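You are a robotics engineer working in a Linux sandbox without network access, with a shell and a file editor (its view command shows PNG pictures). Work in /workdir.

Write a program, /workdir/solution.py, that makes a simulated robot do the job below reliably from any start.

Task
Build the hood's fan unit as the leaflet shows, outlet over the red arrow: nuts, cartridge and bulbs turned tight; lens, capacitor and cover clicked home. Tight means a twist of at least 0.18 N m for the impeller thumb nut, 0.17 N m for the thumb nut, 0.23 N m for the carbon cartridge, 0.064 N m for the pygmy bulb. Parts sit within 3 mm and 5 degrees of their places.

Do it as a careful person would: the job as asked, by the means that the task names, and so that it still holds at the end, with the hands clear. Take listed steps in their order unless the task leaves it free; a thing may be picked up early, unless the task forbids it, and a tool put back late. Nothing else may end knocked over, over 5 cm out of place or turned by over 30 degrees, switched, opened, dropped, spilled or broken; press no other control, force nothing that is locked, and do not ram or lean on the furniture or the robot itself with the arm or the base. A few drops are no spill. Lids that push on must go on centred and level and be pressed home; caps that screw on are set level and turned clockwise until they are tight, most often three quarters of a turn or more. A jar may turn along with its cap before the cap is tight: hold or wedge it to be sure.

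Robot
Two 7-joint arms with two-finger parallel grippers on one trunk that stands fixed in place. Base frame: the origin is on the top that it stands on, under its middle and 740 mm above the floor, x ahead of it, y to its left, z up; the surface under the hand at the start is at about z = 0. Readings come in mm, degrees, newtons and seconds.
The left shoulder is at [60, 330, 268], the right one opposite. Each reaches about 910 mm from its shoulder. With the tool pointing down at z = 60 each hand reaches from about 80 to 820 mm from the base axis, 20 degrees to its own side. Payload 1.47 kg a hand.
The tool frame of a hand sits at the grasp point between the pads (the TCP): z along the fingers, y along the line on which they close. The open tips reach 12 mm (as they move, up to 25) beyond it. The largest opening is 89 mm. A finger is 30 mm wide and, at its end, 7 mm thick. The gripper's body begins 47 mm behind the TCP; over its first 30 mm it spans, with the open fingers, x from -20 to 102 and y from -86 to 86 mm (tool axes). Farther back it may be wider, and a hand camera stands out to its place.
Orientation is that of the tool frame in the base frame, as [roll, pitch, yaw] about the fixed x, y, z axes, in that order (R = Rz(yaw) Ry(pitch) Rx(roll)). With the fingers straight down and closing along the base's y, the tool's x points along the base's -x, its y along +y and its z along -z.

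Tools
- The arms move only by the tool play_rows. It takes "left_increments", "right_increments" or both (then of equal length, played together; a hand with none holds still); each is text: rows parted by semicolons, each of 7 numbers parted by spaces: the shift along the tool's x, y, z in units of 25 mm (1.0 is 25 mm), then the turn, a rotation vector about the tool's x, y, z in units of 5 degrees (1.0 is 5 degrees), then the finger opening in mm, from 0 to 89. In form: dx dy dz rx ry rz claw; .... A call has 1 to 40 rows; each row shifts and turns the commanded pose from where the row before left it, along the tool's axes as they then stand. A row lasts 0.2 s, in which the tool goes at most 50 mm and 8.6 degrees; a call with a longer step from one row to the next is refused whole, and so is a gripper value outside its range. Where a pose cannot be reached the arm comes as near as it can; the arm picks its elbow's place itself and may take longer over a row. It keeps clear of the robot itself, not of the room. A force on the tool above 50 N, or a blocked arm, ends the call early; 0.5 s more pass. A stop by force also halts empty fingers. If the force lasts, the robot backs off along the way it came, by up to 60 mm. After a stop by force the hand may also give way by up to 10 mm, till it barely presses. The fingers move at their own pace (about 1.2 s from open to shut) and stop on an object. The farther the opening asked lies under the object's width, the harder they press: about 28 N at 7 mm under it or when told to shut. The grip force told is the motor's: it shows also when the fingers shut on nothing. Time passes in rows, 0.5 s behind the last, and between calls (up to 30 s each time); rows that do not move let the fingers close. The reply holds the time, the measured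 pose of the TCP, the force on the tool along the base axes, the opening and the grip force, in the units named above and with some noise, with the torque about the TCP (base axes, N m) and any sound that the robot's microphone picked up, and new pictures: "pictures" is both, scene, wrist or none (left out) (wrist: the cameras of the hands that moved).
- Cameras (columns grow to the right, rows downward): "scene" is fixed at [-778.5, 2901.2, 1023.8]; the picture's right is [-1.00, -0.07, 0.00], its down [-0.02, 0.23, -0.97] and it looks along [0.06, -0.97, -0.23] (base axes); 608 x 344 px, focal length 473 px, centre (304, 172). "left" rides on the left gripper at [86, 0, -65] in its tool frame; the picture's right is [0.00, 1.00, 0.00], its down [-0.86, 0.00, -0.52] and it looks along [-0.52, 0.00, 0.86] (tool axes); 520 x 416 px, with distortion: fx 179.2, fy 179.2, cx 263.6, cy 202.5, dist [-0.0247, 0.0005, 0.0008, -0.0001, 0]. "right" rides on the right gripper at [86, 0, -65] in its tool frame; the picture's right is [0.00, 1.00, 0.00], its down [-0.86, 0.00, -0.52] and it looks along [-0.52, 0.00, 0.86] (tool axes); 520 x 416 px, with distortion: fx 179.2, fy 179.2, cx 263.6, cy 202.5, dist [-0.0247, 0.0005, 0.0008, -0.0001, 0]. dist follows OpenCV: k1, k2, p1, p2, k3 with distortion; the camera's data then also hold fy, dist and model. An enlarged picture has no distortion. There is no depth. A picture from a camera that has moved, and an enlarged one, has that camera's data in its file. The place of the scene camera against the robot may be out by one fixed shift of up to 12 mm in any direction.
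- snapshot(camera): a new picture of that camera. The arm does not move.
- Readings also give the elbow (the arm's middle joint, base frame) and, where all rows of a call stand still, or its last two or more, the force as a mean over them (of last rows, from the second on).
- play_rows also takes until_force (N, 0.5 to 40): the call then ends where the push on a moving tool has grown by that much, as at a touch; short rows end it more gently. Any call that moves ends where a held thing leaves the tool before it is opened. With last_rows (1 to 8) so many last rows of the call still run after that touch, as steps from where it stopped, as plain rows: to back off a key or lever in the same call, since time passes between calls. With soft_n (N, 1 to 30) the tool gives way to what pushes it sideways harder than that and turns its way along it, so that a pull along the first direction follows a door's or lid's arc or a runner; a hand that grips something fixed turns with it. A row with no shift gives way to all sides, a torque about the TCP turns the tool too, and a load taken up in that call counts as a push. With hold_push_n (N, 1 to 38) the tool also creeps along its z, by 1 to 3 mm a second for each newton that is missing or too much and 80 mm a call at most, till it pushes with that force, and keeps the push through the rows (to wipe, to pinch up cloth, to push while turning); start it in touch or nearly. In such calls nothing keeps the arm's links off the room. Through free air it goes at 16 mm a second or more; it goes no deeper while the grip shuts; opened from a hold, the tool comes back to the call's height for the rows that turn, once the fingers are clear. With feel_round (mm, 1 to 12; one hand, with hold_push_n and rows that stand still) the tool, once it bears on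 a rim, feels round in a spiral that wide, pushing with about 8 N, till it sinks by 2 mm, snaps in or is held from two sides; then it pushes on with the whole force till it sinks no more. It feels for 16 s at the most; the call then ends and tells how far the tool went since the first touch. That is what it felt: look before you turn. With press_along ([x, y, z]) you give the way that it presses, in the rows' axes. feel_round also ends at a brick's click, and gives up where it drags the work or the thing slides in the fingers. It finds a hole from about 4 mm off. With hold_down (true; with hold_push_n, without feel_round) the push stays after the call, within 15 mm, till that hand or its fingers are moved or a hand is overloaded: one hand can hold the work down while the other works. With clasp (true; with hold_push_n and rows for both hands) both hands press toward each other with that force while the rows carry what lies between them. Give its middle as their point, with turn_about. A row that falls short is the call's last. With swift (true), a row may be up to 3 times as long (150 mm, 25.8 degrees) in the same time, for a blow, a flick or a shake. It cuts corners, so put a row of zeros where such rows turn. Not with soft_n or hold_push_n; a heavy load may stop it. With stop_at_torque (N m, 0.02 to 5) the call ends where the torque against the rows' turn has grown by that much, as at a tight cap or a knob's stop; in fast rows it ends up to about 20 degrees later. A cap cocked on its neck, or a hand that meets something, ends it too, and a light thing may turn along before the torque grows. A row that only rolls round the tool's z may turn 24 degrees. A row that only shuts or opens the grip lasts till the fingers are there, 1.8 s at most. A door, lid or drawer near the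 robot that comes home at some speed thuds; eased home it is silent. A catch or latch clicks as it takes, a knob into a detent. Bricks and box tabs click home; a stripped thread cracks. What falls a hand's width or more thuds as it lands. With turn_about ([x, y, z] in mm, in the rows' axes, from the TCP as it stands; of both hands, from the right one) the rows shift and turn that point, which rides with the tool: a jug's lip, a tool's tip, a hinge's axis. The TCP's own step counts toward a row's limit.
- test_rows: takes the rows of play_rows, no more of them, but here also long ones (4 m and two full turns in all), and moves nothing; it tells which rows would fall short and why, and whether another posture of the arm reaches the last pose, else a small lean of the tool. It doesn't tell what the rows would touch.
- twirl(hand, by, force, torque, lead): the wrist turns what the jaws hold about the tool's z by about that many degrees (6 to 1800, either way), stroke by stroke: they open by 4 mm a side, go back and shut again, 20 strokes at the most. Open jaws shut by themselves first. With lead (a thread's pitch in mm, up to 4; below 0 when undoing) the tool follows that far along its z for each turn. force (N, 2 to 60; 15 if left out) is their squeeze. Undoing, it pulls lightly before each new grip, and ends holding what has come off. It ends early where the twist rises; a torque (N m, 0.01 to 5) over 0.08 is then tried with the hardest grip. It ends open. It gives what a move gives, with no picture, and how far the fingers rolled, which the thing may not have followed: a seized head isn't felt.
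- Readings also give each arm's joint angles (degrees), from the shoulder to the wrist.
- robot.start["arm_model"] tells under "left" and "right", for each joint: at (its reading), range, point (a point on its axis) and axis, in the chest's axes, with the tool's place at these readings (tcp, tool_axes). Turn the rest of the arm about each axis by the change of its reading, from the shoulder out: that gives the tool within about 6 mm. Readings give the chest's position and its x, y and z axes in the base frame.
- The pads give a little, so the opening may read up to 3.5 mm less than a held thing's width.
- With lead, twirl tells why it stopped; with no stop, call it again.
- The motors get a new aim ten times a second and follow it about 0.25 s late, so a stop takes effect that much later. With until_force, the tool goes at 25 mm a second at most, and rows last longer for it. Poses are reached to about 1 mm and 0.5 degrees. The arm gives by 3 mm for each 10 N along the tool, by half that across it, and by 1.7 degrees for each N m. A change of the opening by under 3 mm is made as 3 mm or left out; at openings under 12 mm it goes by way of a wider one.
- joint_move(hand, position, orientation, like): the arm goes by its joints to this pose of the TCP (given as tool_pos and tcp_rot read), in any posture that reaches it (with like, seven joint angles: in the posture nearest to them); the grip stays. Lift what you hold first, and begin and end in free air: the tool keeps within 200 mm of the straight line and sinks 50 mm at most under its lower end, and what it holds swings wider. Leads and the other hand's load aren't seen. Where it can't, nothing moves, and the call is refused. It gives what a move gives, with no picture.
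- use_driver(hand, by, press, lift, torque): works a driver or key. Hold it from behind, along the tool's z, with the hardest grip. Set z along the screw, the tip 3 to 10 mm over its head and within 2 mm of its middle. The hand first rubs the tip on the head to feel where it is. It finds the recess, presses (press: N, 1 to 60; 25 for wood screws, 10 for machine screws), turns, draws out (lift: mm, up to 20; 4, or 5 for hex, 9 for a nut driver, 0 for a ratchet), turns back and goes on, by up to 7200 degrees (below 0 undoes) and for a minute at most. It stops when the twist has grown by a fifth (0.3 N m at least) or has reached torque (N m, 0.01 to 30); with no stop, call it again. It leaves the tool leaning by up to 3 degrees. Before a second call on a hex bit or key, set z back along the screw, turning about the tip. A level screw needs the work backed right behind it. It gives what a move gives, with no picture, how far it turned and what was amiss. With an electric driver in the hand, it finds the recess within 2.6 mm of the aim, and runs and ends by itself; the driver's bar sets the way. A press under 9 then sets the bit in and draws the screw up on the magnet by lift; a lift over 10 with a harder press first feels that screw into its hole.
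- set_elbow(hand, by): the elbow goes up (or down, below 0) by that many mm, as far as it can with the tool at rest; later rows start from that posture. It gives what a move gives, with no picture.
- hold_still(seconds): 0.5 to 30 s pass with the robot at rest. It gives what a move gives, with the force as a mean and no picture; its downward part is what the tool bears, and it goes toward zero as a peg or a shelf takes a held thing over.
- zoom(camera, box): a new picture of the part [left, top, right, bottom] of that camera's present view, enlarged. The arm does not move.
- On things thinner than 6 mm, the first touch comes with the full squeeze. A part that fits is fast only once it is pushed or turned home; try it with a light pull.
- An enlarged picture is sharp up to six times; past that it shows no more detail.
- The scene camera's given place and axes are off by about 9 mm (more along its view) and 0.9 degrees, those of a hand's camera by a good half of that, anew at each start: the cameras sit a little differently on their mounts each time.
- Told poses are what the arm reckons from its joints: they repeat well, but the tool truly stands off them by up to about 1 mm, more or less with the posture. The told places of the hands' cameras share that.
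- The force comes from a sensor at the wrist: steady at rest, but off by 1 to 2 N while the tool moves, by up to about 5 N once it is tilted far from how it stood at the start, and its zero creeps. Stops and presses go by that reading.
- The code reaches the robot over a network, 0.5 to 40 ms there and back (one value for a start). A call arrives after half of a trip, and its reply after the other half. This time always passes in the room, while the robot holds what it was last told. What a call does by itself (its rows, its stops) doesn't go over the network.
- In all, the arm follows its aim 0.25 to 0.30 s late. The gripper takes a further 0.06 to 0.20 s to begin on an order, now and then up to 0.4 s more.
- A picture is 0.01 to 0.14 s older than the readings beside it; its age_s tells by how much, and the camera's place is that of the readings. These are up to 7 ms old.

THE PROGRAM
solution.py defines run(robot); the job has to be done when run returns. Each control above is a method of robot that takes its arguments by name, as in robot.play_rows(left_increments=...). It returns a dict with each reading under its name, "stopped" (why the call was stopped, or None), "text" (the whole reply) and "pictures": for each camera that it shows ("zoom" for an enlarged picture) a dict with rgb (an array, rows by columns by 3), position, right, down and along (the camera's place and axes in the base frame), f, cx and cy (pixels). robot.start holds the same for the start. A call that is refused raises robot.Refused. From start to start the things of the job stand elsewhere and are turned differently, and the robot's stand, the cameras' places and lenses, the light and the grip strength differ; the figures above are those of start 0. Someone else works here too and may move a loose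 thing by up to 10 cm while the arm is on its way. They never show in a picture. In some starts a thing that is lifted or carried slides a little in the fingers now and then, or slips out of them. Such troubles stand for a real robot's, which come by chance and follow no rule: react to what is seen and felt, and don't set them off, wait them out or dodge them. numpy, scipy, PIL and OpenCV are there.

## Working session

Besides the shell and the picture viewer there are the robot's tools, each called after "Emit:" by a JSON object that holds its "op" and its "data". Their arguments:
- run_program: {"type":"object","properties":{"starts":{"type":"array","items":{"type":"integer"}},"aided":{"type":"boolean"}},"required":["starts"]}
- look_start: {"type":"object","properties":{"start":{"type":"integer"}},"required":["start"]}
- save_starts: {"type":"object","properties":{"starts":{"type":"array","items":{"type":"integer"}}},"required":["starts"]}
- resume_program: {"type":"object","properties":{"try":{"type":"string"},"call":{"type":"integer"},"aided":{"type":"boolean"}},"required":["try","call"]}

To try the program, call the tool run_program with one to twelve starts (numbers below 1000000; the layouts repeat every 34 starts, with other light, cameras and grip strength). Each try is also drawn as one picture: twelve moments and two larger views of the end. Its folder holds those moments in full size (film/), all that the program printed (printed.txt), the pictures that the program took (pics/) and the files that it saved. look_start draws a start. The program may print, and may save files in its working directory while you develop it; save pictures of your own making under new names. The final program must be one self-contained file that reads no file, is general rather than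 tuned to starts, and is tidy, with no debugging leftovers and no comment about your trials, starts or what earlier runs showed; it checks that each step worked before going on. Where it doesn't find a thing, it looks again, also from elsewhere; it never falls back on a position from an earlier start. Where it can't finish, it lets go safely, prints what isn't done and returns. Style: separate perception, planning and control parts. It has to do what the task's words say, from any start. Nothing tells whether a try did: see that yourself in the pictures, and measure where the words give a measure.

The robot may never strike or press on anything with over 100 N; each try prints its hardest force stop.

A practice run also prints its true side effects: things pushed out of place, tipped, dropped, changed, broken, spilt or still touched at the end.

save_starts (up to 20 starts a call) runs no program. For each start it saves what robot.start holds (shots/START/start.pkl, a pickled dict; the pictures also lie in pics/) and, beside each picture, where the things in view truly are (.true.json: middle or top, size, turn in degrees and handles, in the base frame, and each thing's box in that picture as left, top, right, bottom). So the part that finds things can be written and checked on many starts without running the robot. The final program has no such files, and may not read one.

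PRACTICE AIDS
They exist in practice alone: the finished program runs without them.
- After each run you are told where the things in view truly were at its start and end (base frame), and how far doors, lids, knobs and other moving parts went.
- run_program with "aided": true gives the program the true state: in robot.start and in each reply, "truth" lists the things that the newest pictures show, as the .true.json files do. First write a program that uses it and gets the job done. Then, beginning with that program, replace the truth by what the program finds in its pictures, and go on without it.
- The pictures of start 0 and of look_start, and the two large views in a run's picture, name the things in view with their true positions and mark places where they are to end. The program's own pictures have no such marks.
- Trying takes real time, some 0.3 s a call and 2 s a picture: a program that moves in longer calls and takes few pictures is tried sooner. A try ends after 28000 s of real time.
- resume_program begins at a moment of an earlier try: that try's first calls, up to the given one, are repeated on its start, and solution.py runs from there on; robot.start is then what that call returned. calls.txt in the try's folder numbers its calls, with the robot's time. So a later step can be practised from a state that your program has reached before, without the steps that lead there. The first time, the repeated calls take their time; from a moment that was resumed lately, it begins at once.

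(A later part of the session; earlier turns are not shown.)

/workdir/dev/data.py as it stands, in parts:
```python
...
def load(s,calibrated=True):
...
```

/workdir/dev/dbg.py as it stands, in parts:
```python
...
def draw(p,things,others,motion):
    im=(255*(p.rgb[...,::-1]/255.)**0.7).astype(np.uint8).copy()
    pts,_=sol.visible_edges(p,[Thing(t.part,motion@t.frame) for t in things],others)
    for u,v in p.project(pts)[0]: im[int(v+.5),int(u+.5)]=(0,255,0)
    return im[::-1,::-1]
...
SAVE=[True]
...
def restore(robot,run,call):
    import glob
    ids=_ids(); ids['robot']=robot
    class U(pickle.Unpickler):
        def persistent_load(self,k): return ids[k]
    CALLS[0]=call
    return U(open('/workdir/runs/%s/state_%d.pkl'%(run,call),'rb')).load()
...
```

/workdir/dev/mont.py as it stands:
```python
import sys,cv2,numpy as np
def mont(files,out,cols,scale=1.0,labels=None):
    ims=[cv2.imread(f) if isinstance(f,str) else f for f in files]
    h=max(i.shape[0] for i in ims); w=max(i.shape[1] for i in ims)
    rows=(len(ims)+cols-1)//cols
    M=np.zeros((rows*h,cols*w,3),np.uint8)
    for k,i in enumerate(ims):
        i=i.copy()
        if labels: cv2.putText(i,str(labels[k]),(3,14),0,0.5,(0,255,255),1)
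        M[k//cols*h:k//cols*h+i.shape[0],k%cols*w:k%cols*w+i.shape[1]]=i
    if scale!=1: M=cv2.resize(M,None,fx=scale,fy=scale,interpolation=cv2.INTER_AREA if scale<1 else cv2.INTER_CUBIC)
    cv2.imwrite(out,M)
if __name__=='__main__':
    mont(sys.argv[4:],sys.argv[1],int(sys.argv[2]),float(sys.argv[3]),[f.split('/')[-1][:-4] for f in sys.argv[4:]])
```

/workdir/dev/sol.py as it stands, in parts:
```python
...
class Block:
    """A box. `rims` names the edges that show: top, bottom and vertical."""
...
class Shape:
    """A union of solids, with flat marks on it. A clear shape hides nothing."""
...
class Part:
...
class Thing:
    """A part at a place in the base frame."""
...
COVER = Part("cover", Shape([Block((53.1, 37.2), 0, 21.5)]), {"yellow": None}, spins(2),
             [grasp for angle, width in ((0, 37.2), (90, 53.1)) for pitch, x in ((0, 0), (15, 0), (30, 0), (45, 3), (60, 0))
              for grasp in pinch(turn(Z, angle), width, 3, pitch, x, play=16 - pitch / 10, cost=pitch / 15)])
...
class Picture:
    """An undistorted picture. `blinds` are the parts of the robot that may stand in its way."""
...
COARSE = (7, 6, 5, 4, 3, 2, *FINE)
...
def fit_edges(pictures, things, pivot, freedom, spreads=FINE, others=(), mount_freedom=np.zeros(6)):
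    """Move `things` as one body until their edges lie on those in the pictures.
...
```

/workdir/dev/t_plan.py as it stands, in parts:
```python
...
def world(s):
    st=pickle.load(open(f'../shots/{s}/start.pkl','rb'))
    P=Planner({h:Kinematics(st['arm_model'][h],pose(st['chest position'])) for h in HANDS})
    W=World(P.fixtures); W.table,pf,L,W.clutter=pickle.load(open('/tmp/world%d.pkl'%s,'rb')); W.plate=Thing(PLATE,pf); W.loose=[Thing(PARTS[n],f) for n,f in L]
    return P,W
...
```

```bash
cd /workdir && grep -H "confirm cover" runs/034_start1{13,19,26,33}/printed.txt runs/031_start7{5,8}/printed.txt | cut -c1-110; ls runs/034_start1{13,33}/ | grep cover; timeout 60 python dev/mont.py v/a.png 2 1.0 $(ls runs/034_start113/f*cover* | head -2) $(ls runs/034_start133/f*cover* | head -2)
```

```text
runs/034_start113/printed.txt:[698 1080] confirm cover [-0.2  0.9] 0.38 184 0.0
runs/034_start113/printed.txt:[700 1083] confirm cover [-0.29  0.13] 0.592 184 0.023
runs/034_start113/printed.txt:[703 1087] confirm cover [-0.66  0.7 ] 0.489 141 0.103
runs/034_start119/printed.txt:[685 1098] confirm cover [-1.34 -1.95] 0.517 118 0.0
runs/034_start119/printed.txt:[688 1102] confirm cover [-0.36 -0.4 ] 0.72 118 0.0
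runs/034_start119/printed.txt:[691 1106] confirm cover [-0.03  0.38] 0.806 72 0.0
runs/034_start126/printed.txt:[713 1103] confirm cover [ 0.43 -1.28] 0.82 183 0.0
runs/034_start126/printed.txt:[715 1106] confirm cover [ 0.46 -0.05] 0.678 183 0.0
runs/034_start126/printed.txt:[718 1109] confirm cover [-0.64  0.96] 0.683 145 0.0
runs/034_start133/printed.txt:[631 1013] confirm cover [-1.89 -3.48] 0.717 184 0.0
runs/034_start133/printed.txt:[634 1018] confirm cover [-0.56  0.5 ] 0.623 183 0.0
runs/034_start133/printed.txt:[637 1021] confirm cover [0.32 0.42] 0.617 128 0.0
runs/034_start133/printed.txt:[649 1039] confirm cover [0.67 1.42] 0.881 118 0.0
runs/034_start133/printed.txt:[652 1044] confirm cover [ 0.1  -0.32] 0.788 118 0.0
runs/034_start133/printed.txt:[655 1047] confirm cover [-0.73  0.9 ] 0.677 96 0.0
runs/031_start75/printed.txt:[664 976] confirm cover [ 1.27 -0.11] 0.609 184 0.0
runs/031_start75/printed.txt:[666 978] confirm cover [0.99 1.06] 0.607 183 0.008
runs/031_start75/printed.txt:[669 981] confirm cover [0.1  1.17] 0.64 150 0.0
runs/031_start78/printed.txt:[659 990] confirm cover [-2.77 -4.88] 0.843 178 0.008
runs/031_start78/printed.txt:[828 1267] confirm cover [0.83 0.82] 0.923 183 0.008
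runs/031_start78/printed.txt:[830 1268] confirm cover [-0.23 -0.14] 0.94 183 0.0
runs/031_start78/printed.txt:[833 1272] confirm cover [0.26 0.09] 0.81 137 0.0
f_c0698_135_cover.jpg
f_c0700_136_cover.jpg
f_c0703_137_cover.jpg
f_c0707_138_cover.jpg
f_c0720_141_cover.jpg
f_c0631_140_cover.jpg
f_c0634_141_cover.jpg
f_c0637_142_cover.jpg
f_c0641_143_cover.jpg
f_c0649_144_cover.jpg
f_c0652_145_cover.jpg
f_c0655_146_cover.jpg
f_c0659_147_cover.jpg
f_c0673_150_cover.jpg
```

View /workdir/v/a.png

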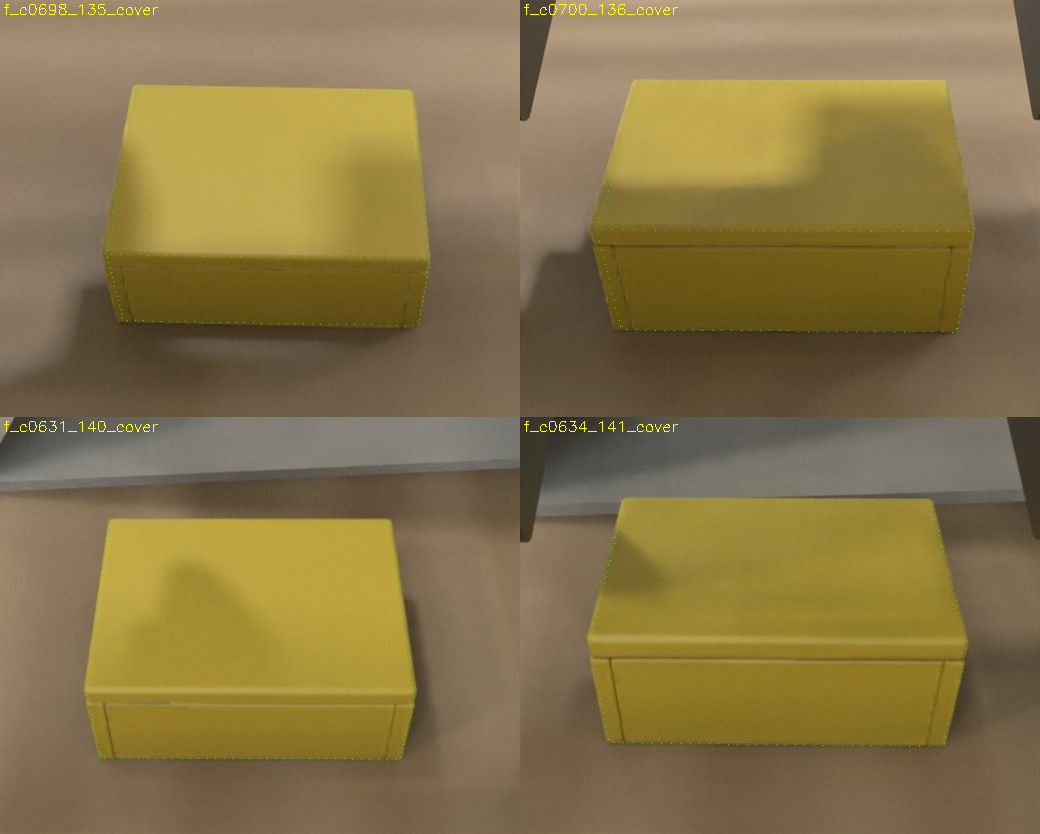

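```bash
cd /workdir && ls shots | head -80 | tr '\n' ' '; ls shots/29/pics; timeout 100 python - <<'EOF'
import json,glob,collections
d=collections.defaultdict(collections.Counter)
for f in glob.glob('shots/*/pics/*.true.json')+glob.glob('shots/*/*.true.json'):
    j=json.load(open(f))
    things=j if isinstance(j,list) else j.get('things',j)
    for t in things:
        d[t['name']][tuple(t.get('size',()))]+=1
for k,v in d.items(): print(k,dict(v.most_common(6)))
EOF
ls runs/034_start131/pics | wc -l; ls runs/034_start131/pics | tail -3
```

```text
0 1 10 11 12 13 14 15 16 17 18 19 2 20 21 22 23 24 25 26 27 28 29 3 30 31 32 33 4 5 6 7 8 9 000_left.json
000_left.png
000_left.true.json
000_right.json
000_right.png
000_right.true.json
000_scene.json
000_scene.png
000_scene.true.json
fan plate {(300.0, 250.0, 120.0): 102}
rubber grommet {(18.0, 17.0, 9.0): 267}
fan motor {(80.0, 72.0, 60.0): 102}
impeller {(110.0, 110.0, 36.0): 102}
fan housing {(196.0, 167.0, 90.0): 102}
fan guard {(200.0, 164.0, 22.0): 102}
impeller thumb nut {(26.0, 26.0, 28.0): 99}
thumb nut {(25.0, 25.0, 17.0): 174}
carbon cartridge {(120.0, 117.0, 40.0): 102}
pygmy bulb {(26.0, 26.0, 57.0): 204}
lamp lens {(50.0, 130.0, 76.0): 102}
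capacitor {(25.0, 25.0, 52.0): 102}
terminal cover {(54.0, 38.0, 22.0): 45}
leaflet {(420.0, 193.0, 265.0): 12}
bulb holder {(100.0, 40.0, 20.0): 12}
knob bezel {(46.0, 46.0, 9.0): 3}
484
997_zoom.png
998_zoom.json
998_zoom.png
```

```bash
cd /workdir && cat runs/034_start131/pics/855_zoom.json; cat dev/devtruth.py; ls dev; cat dev/t_plan.py
```

```text
from sol import *
NAMES={'fan plate':PLATE,'rubber grommet':GROMMET,'fan motor':MOTOR,'impeller':IMPELLER,'impeller thumb nut':IMPELLER_NUT,'fan housing':HOUSING,'fan guard':GUARD,'thumb nut':THUMB_NUT,'carbon cartridge':CARTRIDGE,'pygmy bulb':BULB,'lamp lens':LENS,'capacitor':CAPACITOR,'terminal cover':COVER,'bulb holder':HOLDER,'leaflet':LEAFLET}
def thing(t):
    p=NAMES.get(t['name'])
    if p is None: return None
    R=turn(Z,t['yaw'])
    mid=np.array([0,0,t['size'][2]/2.])
    if p is MOTOR: mid[1]=9
    if p is HOUSING: mid[:2]=1,6.3
    if t['tilt']>45:
        if p in (BULB,LENS): R=R@turn(Y,-90)
        else: R=R@turn(Y,90)
    F=pose(t['centre'])@R@pose(-mid)
    return Thing(p,F)
__pycache__
build.py
cal0.pkl
cams.py
data.py
dbg.py
devsolution.py
devtruth.py
ed.py
lib0.py
m2.py
m3.py
m_cal.py
m_parts.py
m_plate.py
met.py
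mont.py
pr.sh
sh.py
slides.py
sol.py
t_a.py
t_b.py
t_chart.py
t_col.py
t_cov.py
t_cr.py
t_det.py
t_kin.py
t_over.py
t_plan.py
t_probe.py
t_sum.py
tab.py
tab.txt
truth.py
undef.py
import time,pickle,sys,sol
from devtruth import *
np.set_printoptions(precision=0,suppress=True,linewidth=180)
PARTS={p.name:p for p in vars(sol).values() if isinstance(p,Part)}
def world(s):
    st=pickle.load(open(f'../shots/{s}/start.pkl','rb'))
    P=Planner({h:Kinematics(st['arm_model'][h],pose(st['chest position'])) for h in HANDS})
    W=World(P.fixtures); W.table,pf,L,W.clutter=pickle.load(open('/tmp/world%d.pkl'%s,'rb')); W.plate=Thing(PLATE,pf); W.loose=[Thing(PARTS[n],f) for n,f in L]
    return P,W
if __name__=='__main__':
  for s in map(int,sys.argv[1:]):
    P,W=world(s); t0=time.time(); line=[]
    for h in HANDS:
        sw=P.calibration_sweep(h,W.plate,World.room(W,*W.loose))
        if not sw or sw.last-sw.first<230: line.append('CAL %s %s'%(h,sw and (sw.first,sw.last)))
    for seat in STEPS:
        goal=W.plate.frame@seat.frame; out=[]
        th=min([t for t in W.loose if t.part is seat.part],key=lambda t:np.linalg.norm(t.middle-goal[:3,3])); worst=0
        for k in range(5):
            r=P.transfer(th,goal,seat.entry+15,W.room(th))
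            if not r: out.append('NONE at %s'%th.middle); worst=99; break
            a,b,fin=r; out.append('%s%d %.0f,%.0f'%(a.hand[0],(seat.part.grasps+seat.part.last_resorts).index(a.grasp),a.cost,b.cost)); worst=max(worst,a.cost,b.cost)
            if fin: break
            th.frame=b.frame
        if seat.thread:
            g=seat.part.grasps[0]; sws=[P.sweep(h,goal@g.frame,g.width+SLACK,W.room(th),40) for h in HANDS]
            wd=max([x.last-x.first for x in sws if x],default=0)
            if wd<(100 if seat.part is BULB else 220): out.append('SWEEP %d'%wd); worst=99
        if seat.clicks or seat.part is GROMMET:
            c=min([h.cost for h in P.holds(pressing(seat.part.shape.high[2]),ROUND,goal,W.room(th)).values()],default=99)
            if c>11: out.append('PRESS %.0f'%c); worst=99
        if worst>11 or len(out)>1: line.append('%s: %s'%(seat.name,' > '.join(out)))
        W.loose.remove(th); W.mounted[seat]=seat.frame
    print(s,'%.0fs'%(time.time()-t0),' | '.join(line),flush=True)cat: runs/034_start131/pics/855_zoom.json: No such file or directory
```

```bash
cd /workdir && ls runs/034_start131/pics | grep "^8[4-6]" | tr '\n' ' '; f=$(ls runs/034_start131/pics/8[56]*json | head -1); cat $f; sed -n 850,862p runs/034_start131/calls.txt
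```

```text
847_zoom.json 847_zoom.png 857_zoom.json 857_zoom.png 860_zoom.json 860_zoom.png 863_zoom.json 863_zoom.png 867_zoom.json 867_zoom.png 868_zoom.json 868_zoom.png {"position": [377.4, 59.7, 222.7], "right": [0.0021, 1.0, -0.0], "down": [0.9713, -0.002, -0.2377], "along": [-0.2377, 0.0005, -0.9713], "f": 904.0, "cx": 266.2, "cy": 13.9, "age_s": 0.034}850 1385.1 s joint_move
851 1388.8 s joint_move
852 1391.9 s joint_move
853 1392.0 s test_rows
854 1393.9 s play_rows
855 1394.0 s zoom
856 1397.3 s play_rows
857 1398.3 s play_rows
858 1398.3 s zoom
859 1398.6 s test_rows
860 1400.3 s play_rows
861 1403.5 s joint_move
862 1406.6 s joint_move
```

```bash
cd /workdir && cat > dev/off.py <<'EOF'
"""offline helpers: load pictures of a run with the saved state"""
import dbg,sol,json,glob,os,re
from dbg import *
dbg.SAVE[0]=False
def state(run,call=None):
    calls=sorted(int(re.findall(r'(\d+).pkl',f)[0]) for f in glob.glob('/workdir/runs/%s/state_*.pkl'%run))
    c=max(x for x in calls if call is None or x<=call)
    return dbg.restore(None,run,c)
def pic(run,n,job,hand):
    b='/workdir/runs/%s/pics/%03d_zoom'%(run,n)
    d=json.load(open(b+'.json')); d['rgb']=cv2.imread(b+'.png')[...,::-1].copy()
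    return Picture(d,job.pilot.arms[hand].eye,list(job.planner.fixtures))
def nums(run): return sorted(int(os.path.basename(f).split('_')[0]) for f in glob.glob('/workdir/runs/%s/pics/*_zoom.json'%run))
EOF
cat > dev/t_x.py <<'EOF'
from off import *
run='034_start131'; job=state(run,850)
cov=[t for t in job.world.loose if t.part is COVER][0]
print(cov.frame[:3,3])
ims=[]
for size in [(53.1,37.2,21.5),(54,38,22),(54.5,38.5,22)]:
  P=Part('c',Shape([Block(size[:2],0,size[2])]))
  for ns in [(857,),(860,),(857,860)]:
    ps=[pic(run,n,job,'left') for n in ns]
    for fr in ([4,4,0,0,0,4],[4,4,4,0,0,4]):
      t=Thing(P,cov.frame.copy())
      f=fit_edges(ps,[t],t.frame,fr,COARSE)
      print(size,ns,fr[2],(f.motion@t.frame-t.frame)[:3,3],round(f.support,2))
      if ns==(860,) and size[0]==54: ims.append(draw(ps[0],[t],[],f.motion))
cv2.imwrite('/workdir/v/a.png',np.hstack(ims))
EOF
cd dev && timeout 200 python t_x.py
```

```text
[ 512.57 -253.48    0.  ]
(53.1, 37.2, 21.5) (857,) 0 [0. 0. 0.] 0.0
(53.1, 37.2, 21.5) (857,) 4 [0. 0. 0.] 0.0
(53.1, 37.2, 21.5) (860,) 0 [0. 0. 0.] 0.0
(53.1, 37.2, 21.5) (860,) 4 [0. 0. 0.] 0.0
(53.1, 37.2, 21.5) (857, 860) 0 [0. 0. 0.] 0.0
(53.1, 37.2, 21.5) (857, 860) 4 [0. 0. 0.] 0.0
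(54, 38, 22) (857,) 0 [0. 0. 0.] 0.0
(54, 38, 22) (857,) 4 [0. 0. 0.] 0.0
(54, 38, 22) (860,) 0 [0. 0. 0.] 0.0
(54, 38, 22) (860,) 4 [0. 0. 0.] 0.0
(54, 38, 22) (857, 860) 0 [0. 0. 0.] 0.0
(54, 38, 22) (857, 860) 4 [0. 0. 0.] 0.0
(54.5, 38.5, 22) (857,) 0 [0. 0. 0.] 0.0
(54.5, 38.5, 22) (857,) 4 [0. 0. 0.] 0.0
(54.5, 38.5, 22) (860,) 0 [0. 0. 0.] 0.0
(54.5, 38.5, 22) (860,) 4 [0. 0. 0.] 0.0
(54.5, 38.5, 22) (857, 860) 0 [0. 0. 0.] 0.0
(54.5, 38.5, 22) (857, 860) 4 [0. 0. 0.] 0.0
```

View /workdir/v/a.png

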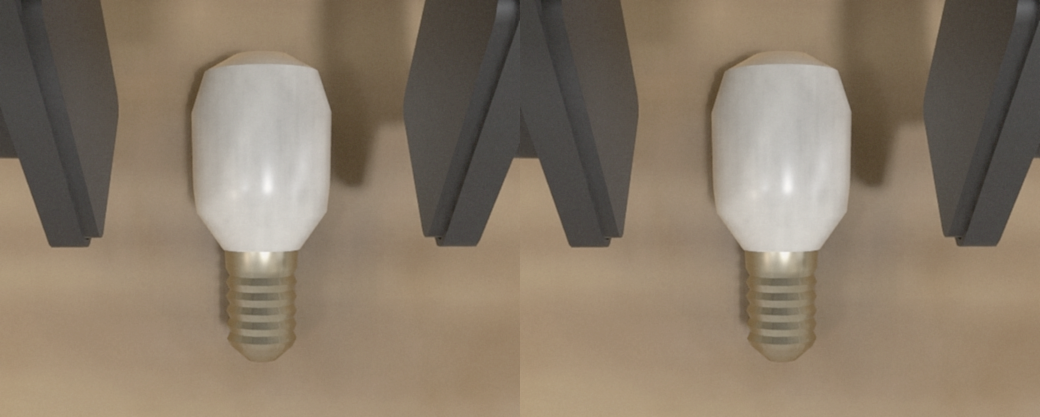

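```bash
cd /workdir && cat >> dev/off.py <<'EOF'
def near(run,point,dist):
    out=[]
    for n in nums(run):
        d=json.load(open('/workdir/runs/%s/pics/%03d_zoom.json'%(run,n)))
        v=np.array(point)-d['position']
        if np.linalg.norm(v)<dist:
            l=np.array([d['right'],d['down'],d['along']])@v
            u=l[:2]/l[2]*d['f']+[d['cx'],d['cy']]
            if l[2]>0 and 100<u[0]<420 and 80<u[1]<340: out.append(n)
    return out
EOF
cat > dev/t_x.py <<'EOF'
from off import *
run='034_start131'; job=state(run,850)
cov=[t for t in job.world.loose if t.part is COVER][0]
print(cov.frame[:3,3]); N=near(run,cov.middle,230); print(N)
ims=[]
for size in [(53.1,37.2,21.5),(54,38,22),(54.5,38.5,22)]:
  P=Part('c',Shape([Block(size[:2],0,size[2])]))
  for ns in [N[:1],N[1:2],N[:2]]:
    ps=[pic(run,n,job,'left') for n in ns]
    for fr in ([4,4,0,0,0,4],[4,4,4,0,0,4]):
      t=Thing(P,cov.frame.copy())
      f=fit_edges(ps,[t],t.frame,fr,COARSE)
      print(size,ns,fr[2],(f.motion@t.frame-t.frame)[:3,3],round(f.support,2))
      if ns==N[1:2] and size[0]==54: ims.append(draw(ps[0],[t],[],f.motion))
cv2.imwrite('/workdir/v/a.png',np.hstack(ims))
EOF
cd dev && timeout 200 python t_x.py
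```

```text
[ 512.57 -253.48    0.  ]
[920, 923, 940, 942, 962, 965, 984, 986, 1004, 1007, 1026, 1030, 1049, 1053, 1072, 1074]
(53.1, 37.2, 21.5) [920] 0 [ 0.96 -2.97  0.  ] 0.52
(53.1, 37.2, 21.5) [920] 4 [1.15 0.34 4.3 ] 0.88
(53.1, 37.2, 21.5) [923] 0 [ 0.93 -3.76  0.  ] 0.55
(53.1, 37.2, 21.5) [923] 4 [1.05 0.22 3.95] 0.89
(53.1, 37.2, 21.5) [920, 923] 0 [ 0.88 -3.55  0.  ] 0.58
(53.1, 37.2, 21.5) [920, 923] 4 [1.08 0.19 4.01] 0.9
(54, 38, 22) [920] 0 [ 0.17 -2.71  0.  ] 0.74
(54, 38, 22) [920] 4 [ 0.74 -1.43  1.45] 0.92
(54, 38, 22) [923] 0 [ 0.12 -3.84  0.  ] 0.57
(54, 38, 22) [923] 4 [ 0.59 -1.76  2.04] 0.88
(54, 38, 22) [920, 923] 0 [ 0.14 -3.02  0.  ] 0.72
(54, 38, 22) [920, 923] 4 [ 0.68 -1.54  1.98] 0.87
(54.5, 38.5, 22) [920] 0 [ 0.48 -2.52  0.  ] 0.95
(54.5, 38.5, 22) [920] 4 [ 0.51 -2.42  0.15] 0.95
(54.5, 38.5, 22) [923] 0 [ 0.07 -4.01  0.  ] 0.68
(54.5, 38.5, 22) [923] 4 [ 0.38 -2.61  1.29] 0.96
(54.5, 38.5, 22) [920, 923] 0 [ 0.25 -3.36  0.  ] 0.7
(54.5, 38.5, 22) [920, 923] 4 [ 0.47 -2.4   1.29] 0.85
```

View /workdir/v/a.png

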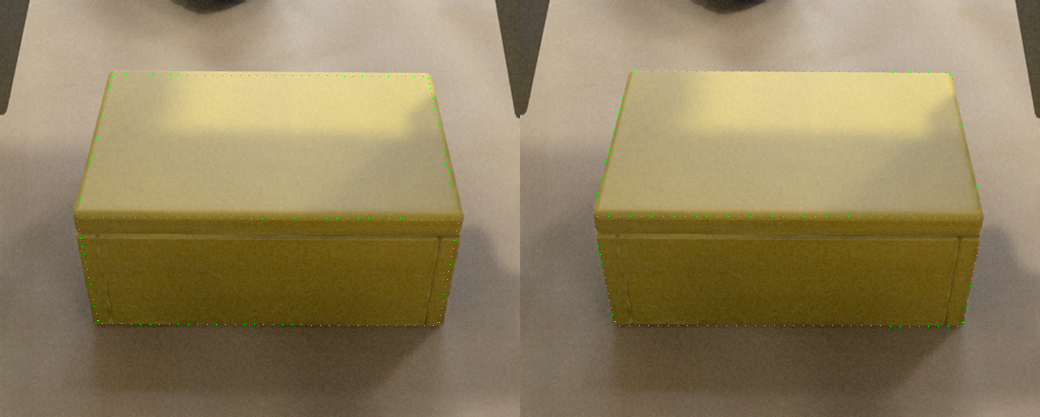

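```bash
cd /workdir && cat > dev/t_x.py <<'EOF'
from off import *
for s in (113,119,126,131,133):
  run='034_start%d'%s; txt=open('/workdir/runs/%s/printed.txt'%run).read()
  m=re.search(r'\[(\d+) \d+\] == cover (\w+)',txt); job=state(run,int(m[1])); hand=m[2]
  cov=[t for t in job.world.loose if t.part is COVER][0]
  N=near(run,cov.middle,230); N=[n for n in N if n>int(m[1])][:2]
  ps=[pic(run,n,job,hand) for n in N]; out=[]
  for size in [(53.1,37.2,21.5),(53.8,37.8,21.8),(54,38,22),(54.3,38.3,22)]:
    P=Part('c',Shape([Block(size[:2],0,size[2])]))
    t=Thing(P,cov.frame.copy())
    f=fit_edges(ps,[t],t.frame,[4,4,4,0,0,4],COARSE); g=fit_edges(ps,[t],t.frame,[4,4,0,0,0,4],COARSE)
    out.append('z %.1f s %.2f/%.2f'%((f.motion@t.frame-t.frame)[2,3],f.support,g.support))
  print(s,hand,N,out)
EOF
cd dev && timeout 200 python t_x.py
```

```text
113 left [756, 758] ['z 2.1 s 0.92/0.58', 'z 0.7 s 0.94/0.84', 'z 0.2 s 0.89/0.89', 'z -0.2 s 0.87/0.84']
119 left [740, 743] ['z 2.1 s 0.77/0.57', 'z -0.6 s 0.75/0.85', 'z -1.5 s 0.81/0.70', 'z -2.7 s 0.85/0.49']
126 right [772, 774] ['z 1.3 s 0.99/0.71', 'z -0.3 s 0.92/0.86', 'z -0.9 s 0.83/0.65', 'z -1.4 s 0.79/0.51']
131 left [920, 923] ['z 4.0 s 0.90/0.58', 'z 2.5 s 0.94/0.63', 'z 2.0 s 0.87/0.72', 'z 1.6 s 0.87/0.71']
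133 left [684, 687] ['z 1.3 s 0.80/0.68', 'z 0.3 s 0.79/0.78', 'z -0.1 s 0.66/0.64', 'z -0.4 s 0.62/0.64']
```

```bash
cd /workdir && grep -h "confirm" runs/03[14]_start*/printed.txt | awk '$NF!="None" && $NF>0.3' | cut -c1-100; echo; grep -h "confirm" runs/03[14]_start*/printed.txt | awk '$NF!="None" && $(NF-2)<0.5 && $NF<=0.3' | grep -v "cover\|guard" | cut -c1-100
```

```text
[161 189] confirm grommet [ 0.19 -0.93] 0.918 49 0.32
[730 1028] confirm cover [ 0.71 -0.65] 0.593 140 0.627
[324 428] confirm impeller [-3.39 -0.53] 0.145 954 0.535
[324 428] confirm burner crown [0.07 0.11] 0.861 151 0.752
[134 160] confirm grommet [ 1.16 -0.66] 0.938 48 0.367
[272 303] confirm burner crown [-0.52  0.03] 0.737 463 0.321
[383 416] confirm burner crown [0.28 0.84] 0.703 462 0.314
[475 494] confirm burner crown [0.9  0.66] 0.726 464 0.359
[567 573] confirm burner crown [0.63 0.8 ] 0.739 463 0.35
[659 649] confirm burner crown [0.47 0.63] 0.758 462 0.351
[843 802] confirm burner crown [0.23 1.23] 0.749 451 0.325
[935 883] confirm burner crown [1.01 0.32] 0.746 465 0.344
[354 499] confirm thumb nut [-1.24  1.98] 0.787 75 0.607
[555 796] confirm capacitor [0.21 0.01] 0.412 272 0.303
[593 821] confirm capacitor [-0.63 -1.91] 0.427 351 0.338
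[779 983] confirm burner crown [ 0.29 -0.41] 0.739 280 0.314
[872 1066] confirm burner crown [ 0.58 -1.  ] 0.761 280 0.306
[965 1148] confirm burner crown [ 0.47 -0.25] 0.729 280 0.31
[99 111] confirm grommet [-0.55 -0.36] 0.885 52 0.557
[121 139] confirm grommet [ 0.03 -1.41] 0.957 47 0.549
[153 180] confirm housing [-0.92  1.32] 0.15 739 0.863
[350 476] confirm thumb nut [0.54 0.6 ] 0.944 71 0.546
[130 154] confirm grommet [0. 0.] 0.0 85 1.0
[137 160] confirm grommet [-3.13  0.33] 0.082 73 1.0
[101 128] confirm grommet [-0.24 -0.85] 0.875 48 0.311
[160 224] confirm grommet [ 0.02 -1.29] 0.938 48 0.485
[216 330] confirm motor [-0.52 -2.  ] 0.091 363 1.0
[222 333] confirm motor [-0.41 -0.29] 0.152 341 0.956
[416 657] confirm thumb nut [-1.4   0.15] 0.974 76 0.31
[198 270] confirm grommet [-0.31  0.17] 0.012 84 1.0
[210 288] confirm grommet [0.   0.22] 0.014 69 1.0
[146 188] confirm grommet [-0.65  0.02] 0.727 44 0.516
[215 304] confirm impeller nut [0. 0.] 0.0 111 0.992
[225 320] confirm impeller nut [0. 0.] 0.0 92 1.0
[443 677] confirm thumb nut [ 0.03 -0.16] 1.0 70 0.321
[469 757] confirm thumb nut [-0.15  0.33] 1.0 73 0.388
[858 1398] confirm cover [-0.01 -0.81] 0.481 183 0.774
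[876 1429] confirm cover [-0.08 -1.47] 0.437 183 0.789
[896 1459] confirm cover [-0.25 -1.98] 0.481 183 0.782
[915 1491] confirm cover [-0.02 -1.75] 0.454 183 0.789
[934 1526] confirm cover [-0.15 -0.47] 0.366 183 0.782
[955 1562] confirm cover [ 0.13 -1.03] 0.481 183 0.774
[975 1594] confirm cover [ 0.15 -1.72] 0.443 183 0.782
[994 1623] confirm cover [ 0.26 -0.67] 0.448 183 0.774
[124 164] confirm grommet [ 0.39 -0.73] 0.674 46 0.419
[287 423] confirm housing [0.18 0.38] 0.84 941 0.301
[290 427] confirm housing [-2.23  1.23] 0.82 646 0.397
[150 209] confirm grommet [ 0.21 -1.15] 0.878 49 0.426
[222 344] confirm impeller [-0.53 -0.52] 0.079 317 0.788
[228 351] confirm impeller [-2.32 -0.32] 0.104 327 0.739

[149 189] confirm grommet [ 7.59 -2.21] 0.34 53 0.05
[192 247] confirm grommet [ 4.04 -2.89] 0.179 56 0.019
[212 279] confirm grommet [-0.65  0.32] 0.226 53 0.01
[232 311] confirm grommet [ 3.45 -4.45] 0.132 53 0.0
[243 325] confirm grommet [3.26 1.87] 0.415 41 0.043
[250 342] confirm grommet [-2.    2.65] 0.105 57 0.0
[263 358] confirm grommet [-1.82  1.08] 0.483 58 0.022
[268 379] confirm grommet [ 0.43 -0.69] 0.125 56 0.029
[170 220] confirm grommet [-0.04 -1.16] 0.447 47 0.0
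[204 267] confirm grommet [-6.89  0.46] 0.478 46 0.019
[209 285] confirm grommet [-2.27  0.85] 0.15 60 0.008
[220 299] confirm grommet [-1.64 -1.6 ] 0.4 45 0.017
[227 315] confirm grommet [-1.34 -0.83] 0.1 60 0.024
[237 326] confirm grommet [-1.1  -0.22] 0.148 61 0.023
[244 333] confirm grommet [-2.33  0.85] 0.37 46 0.068
[247 342] confirm grommet [-2.99  4.19] 0.077 65 0.0
[263 374] confirm grommet [-0.89 -1.77] 0.156 64 0.008
[274 391] confirm grommet [-0.25 -2.28] 0.352 54 0.062
[198 243] confirm grommet [3.82 4.78] 0.367 60 0.025
[201 246] confirm grommet [0.98 0.07] 0.367 60 0.033
[204 249] confirm grommet [-0.15  0.03] 0.457 35 0.042
[306 335] confirm bulb [ 0.62 -0.88] 0.497 193 0.043
[509 528] confirm bulb [ 0.44 -0.78] 0.492 193 0.046
[601 606] confirm bulb [-1.3  -1.41] 0.399 193 0.034
[785 759] confirm bulb [ 0.11 -1.23] 0.487 193 0.041
[877 838] confirm bulb [ 0.26 -0.65] 0.435 193 0.041
[969 918] confirm bulb [-0.45 -1.16] 0.451 193 0.036
[543 788] confirm cartridge [-2.18  0.22] 0.34 359 0.0
[549 793] confirm capacitor [1.17 2.29] 0.459 231 0.258
[627 853] confirm capacitor [1.21 1.44] 0.421 418 0.27
[636 869] confirm capacitor [-0.26  2.43] 0.404 146 0.13
[758 1158] confirm bulb [-2.55  4.84] 0.317 104 0.139
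[765 1163] confirm bulb [-2.81  6.1 ] 0.441 111 0.292
[936 1453] confirm lens [ 0.29 -0.57] 0.474 408 0.0
[796 1270] confirm lens [-0.06  0.24] 0.456 395 0.0
```

```bash
cd /workdir && for s in runs/034_start* runs/031_start7{5,8}; do awk '/== /{name=$4" "$5} /gripped/{c=1} /in hand/{c=0} /test_rows|no glide/{if(c) print FILENAME, name, substr($0,1,150)}' $s/printed.txt; done | grep -v start125; grep -h -c gripped runs/034_start*/printed.txt | tr '\n' ' '; python -c "
import json; j=json.load(open('shots/3/pics/000_left.true.json')); print(j[:3] if isinstance(j,list) else j)"
```

```text
runs/034_start102/printed.txt guard right [390 627] no glide True
runs/034_start102/printed.txt guard right [412 650] no glide True
runs/034_start102/printed.txt guard right [450 716] no glide True
runs/034_start102/printed.txt guard left [468 744] no glide True
runs/034_start102/printed.txt guard left [477 762] no glide True
runs/034_start102/printed.txt guard right [506 806] no glide True
runs/034_start134/printed.txt impeller nut [264 417] no glide True
runs/034_start134/printed.txt impeller nut [278 433] no glide True
runs/031_start75/printed.txt thumb nut [351 478] no glide True
runs/031_start78/printed.txt impeller nut [256 374] test_rows (row 2: the arm would meet the other arm; short by 30.0 mm and 0.0 degrees; another posture of the arm reaches the last pose)
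runs/031_start78/printed.txt impeller nut [256 374] no glide False
8 18 18 4 18 15 19 14 {'time_s': 0.0, 'things': [{'name': 'fan plate', 'centre': [344.0, 290.0, 60.0], 'size': [300.0, 250.0, 120.0], 'yaw': -90.0, 'tilt': 0, 'foot_top_z': [0.0, 120.0], 'box': [57, 192, 176, 263]}, {'name': 'rubber grommet', 'centre': [360.0, 803.0, 5.0], 'size': [18.0, 17.0, 9.0], 'yaw': -62.0, 'tilt': 0, 'foot_top_z': [0.0, 9.0], 'box': [284, 229, 289, 235]}, {'name': 'rubber grommet', 'centre': [296.0, 499.0, 5.0], 'size': [18.0, 17.0, 9.0], 'yaw': -144.0, 'tilt': 0, 'foot_top_z': [0.0, 9.0], 'box': [183, 212, 191, 218]}, {'name': 'rubber grommet', 'centre': [287.0, 768.0, 5.0], 'size': [18.0, 17.0, 9.0], 'yaw': -133.0, 'tilt': 0, 'foot_top_z': [0.0, 9.0], 'box': [274, 210, 280, 216]}, {'name': 'fan motor', 'centre': [39.0, 461.0, 30.0], 'size': [80.0, 72.0, 60.0], 'yaw': 103.0, 'tilt': 0, 'foot_top_z': [0.0, 60.0], 'box': [130, 105, 170, 142]}, {'name': 'impeller', 'centre': [115.0, 688.0, 18.0], 'size': [110.0, 110.0, 36.0], 'yaw': -175.0, 'tilt': 0, 'foot_top_z': [0.0, 36.0], 'box': [223, 132, 270, 182]}, {'name': 'fan housing', 'centre': [542.0, 702.0, 45.0], 'size': [196.0, 167.0, 90.0], 'yaw': -6.0, 'tilt': 0, 'foot_top_z': [0.0, 90.0], 'box': [230, 250, 284, 307]}, {'name': 'fan guard', 'centre': [252.0, -22.0, 11.0], 'size': [200.0, 164.0, 22.0], 'yaw': -155.0, 'tilt': 0, 'foot_top_z': [0.0, 22.0], 'box': [-5, 178, 48, 226]}, {'name': 'impeller thumb nut', 'centre': [370.0, 484.0, 14.0], 'size': [26.0, 26.0, 28.0], 'yaw': 132.0, 'tilt': 0, 'foot_top_z': [0.0, 28.0], 'box': [182, 231, 191, 238]}, {'name': 'thumb nut', 'centre': [181.0, -199.0, 9.0], 'size': [25.0, 25.0, 17.0], 'yaw': -79.0, 'tilt': 0, 'foot_top_z': [0.0, 17.0]}, {'name': 'thumb nut', 'centre': [412.0, -94.0, 9.0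], 'size': [25.0, 25.0, 17.0], 'yaw': -117.0, 'tilt': 0, 'foot_top_z': [0.0, 17.0], 'box': [21, 238, 32, 246]}, {'name': 'carbon cartridge', 'centre': [461.0, 59.0, 20.0], 'size': [120.0, 117.0, 40.0], 'yaw': -87.0, 'tilt': 0, 'foot_top_z': [0.0, 40.0], 'box': [53, 238, 95, 267]}, {'name': 'pygmy bulb', 'centre': [309.0, 596.0, 13.0], 'size': [26.0, 26.0, 57.0], 'yaw': 115.0, 'tilt': 90, 'foot_top_z': [0.0, 26.0], 'box': [210, 215, 228, 227]}, {'name': 'pygmy bulb', 'centre': [519.0, 412.0, 33.0], 'size': [26.0, 26.0, 57.0], 'yaw': -82.0, 'tilt': 0, 'foot_top_z': [4.0, 61.0]}, {'name': 'lamp lens', 'centre': [591.0, -84.0, 25.0], 'size': [50.0, 130.0, 76.0], 'yaw': 85.0, 'tilt': 90, 'foot_top_z': [0.0, 50.0], 'box': [31, 260, 74, 295]}, {'name': 'capacitor', 'centre': [503.0, 181.0, 12.0], 'size': [25.0, 25.0, 52.0], 'yaw': 15.0, 'tilt': 90, 'foot_top_z': [0.0, 25.0], 'box': [104, 255, 121, 269]}]}
```

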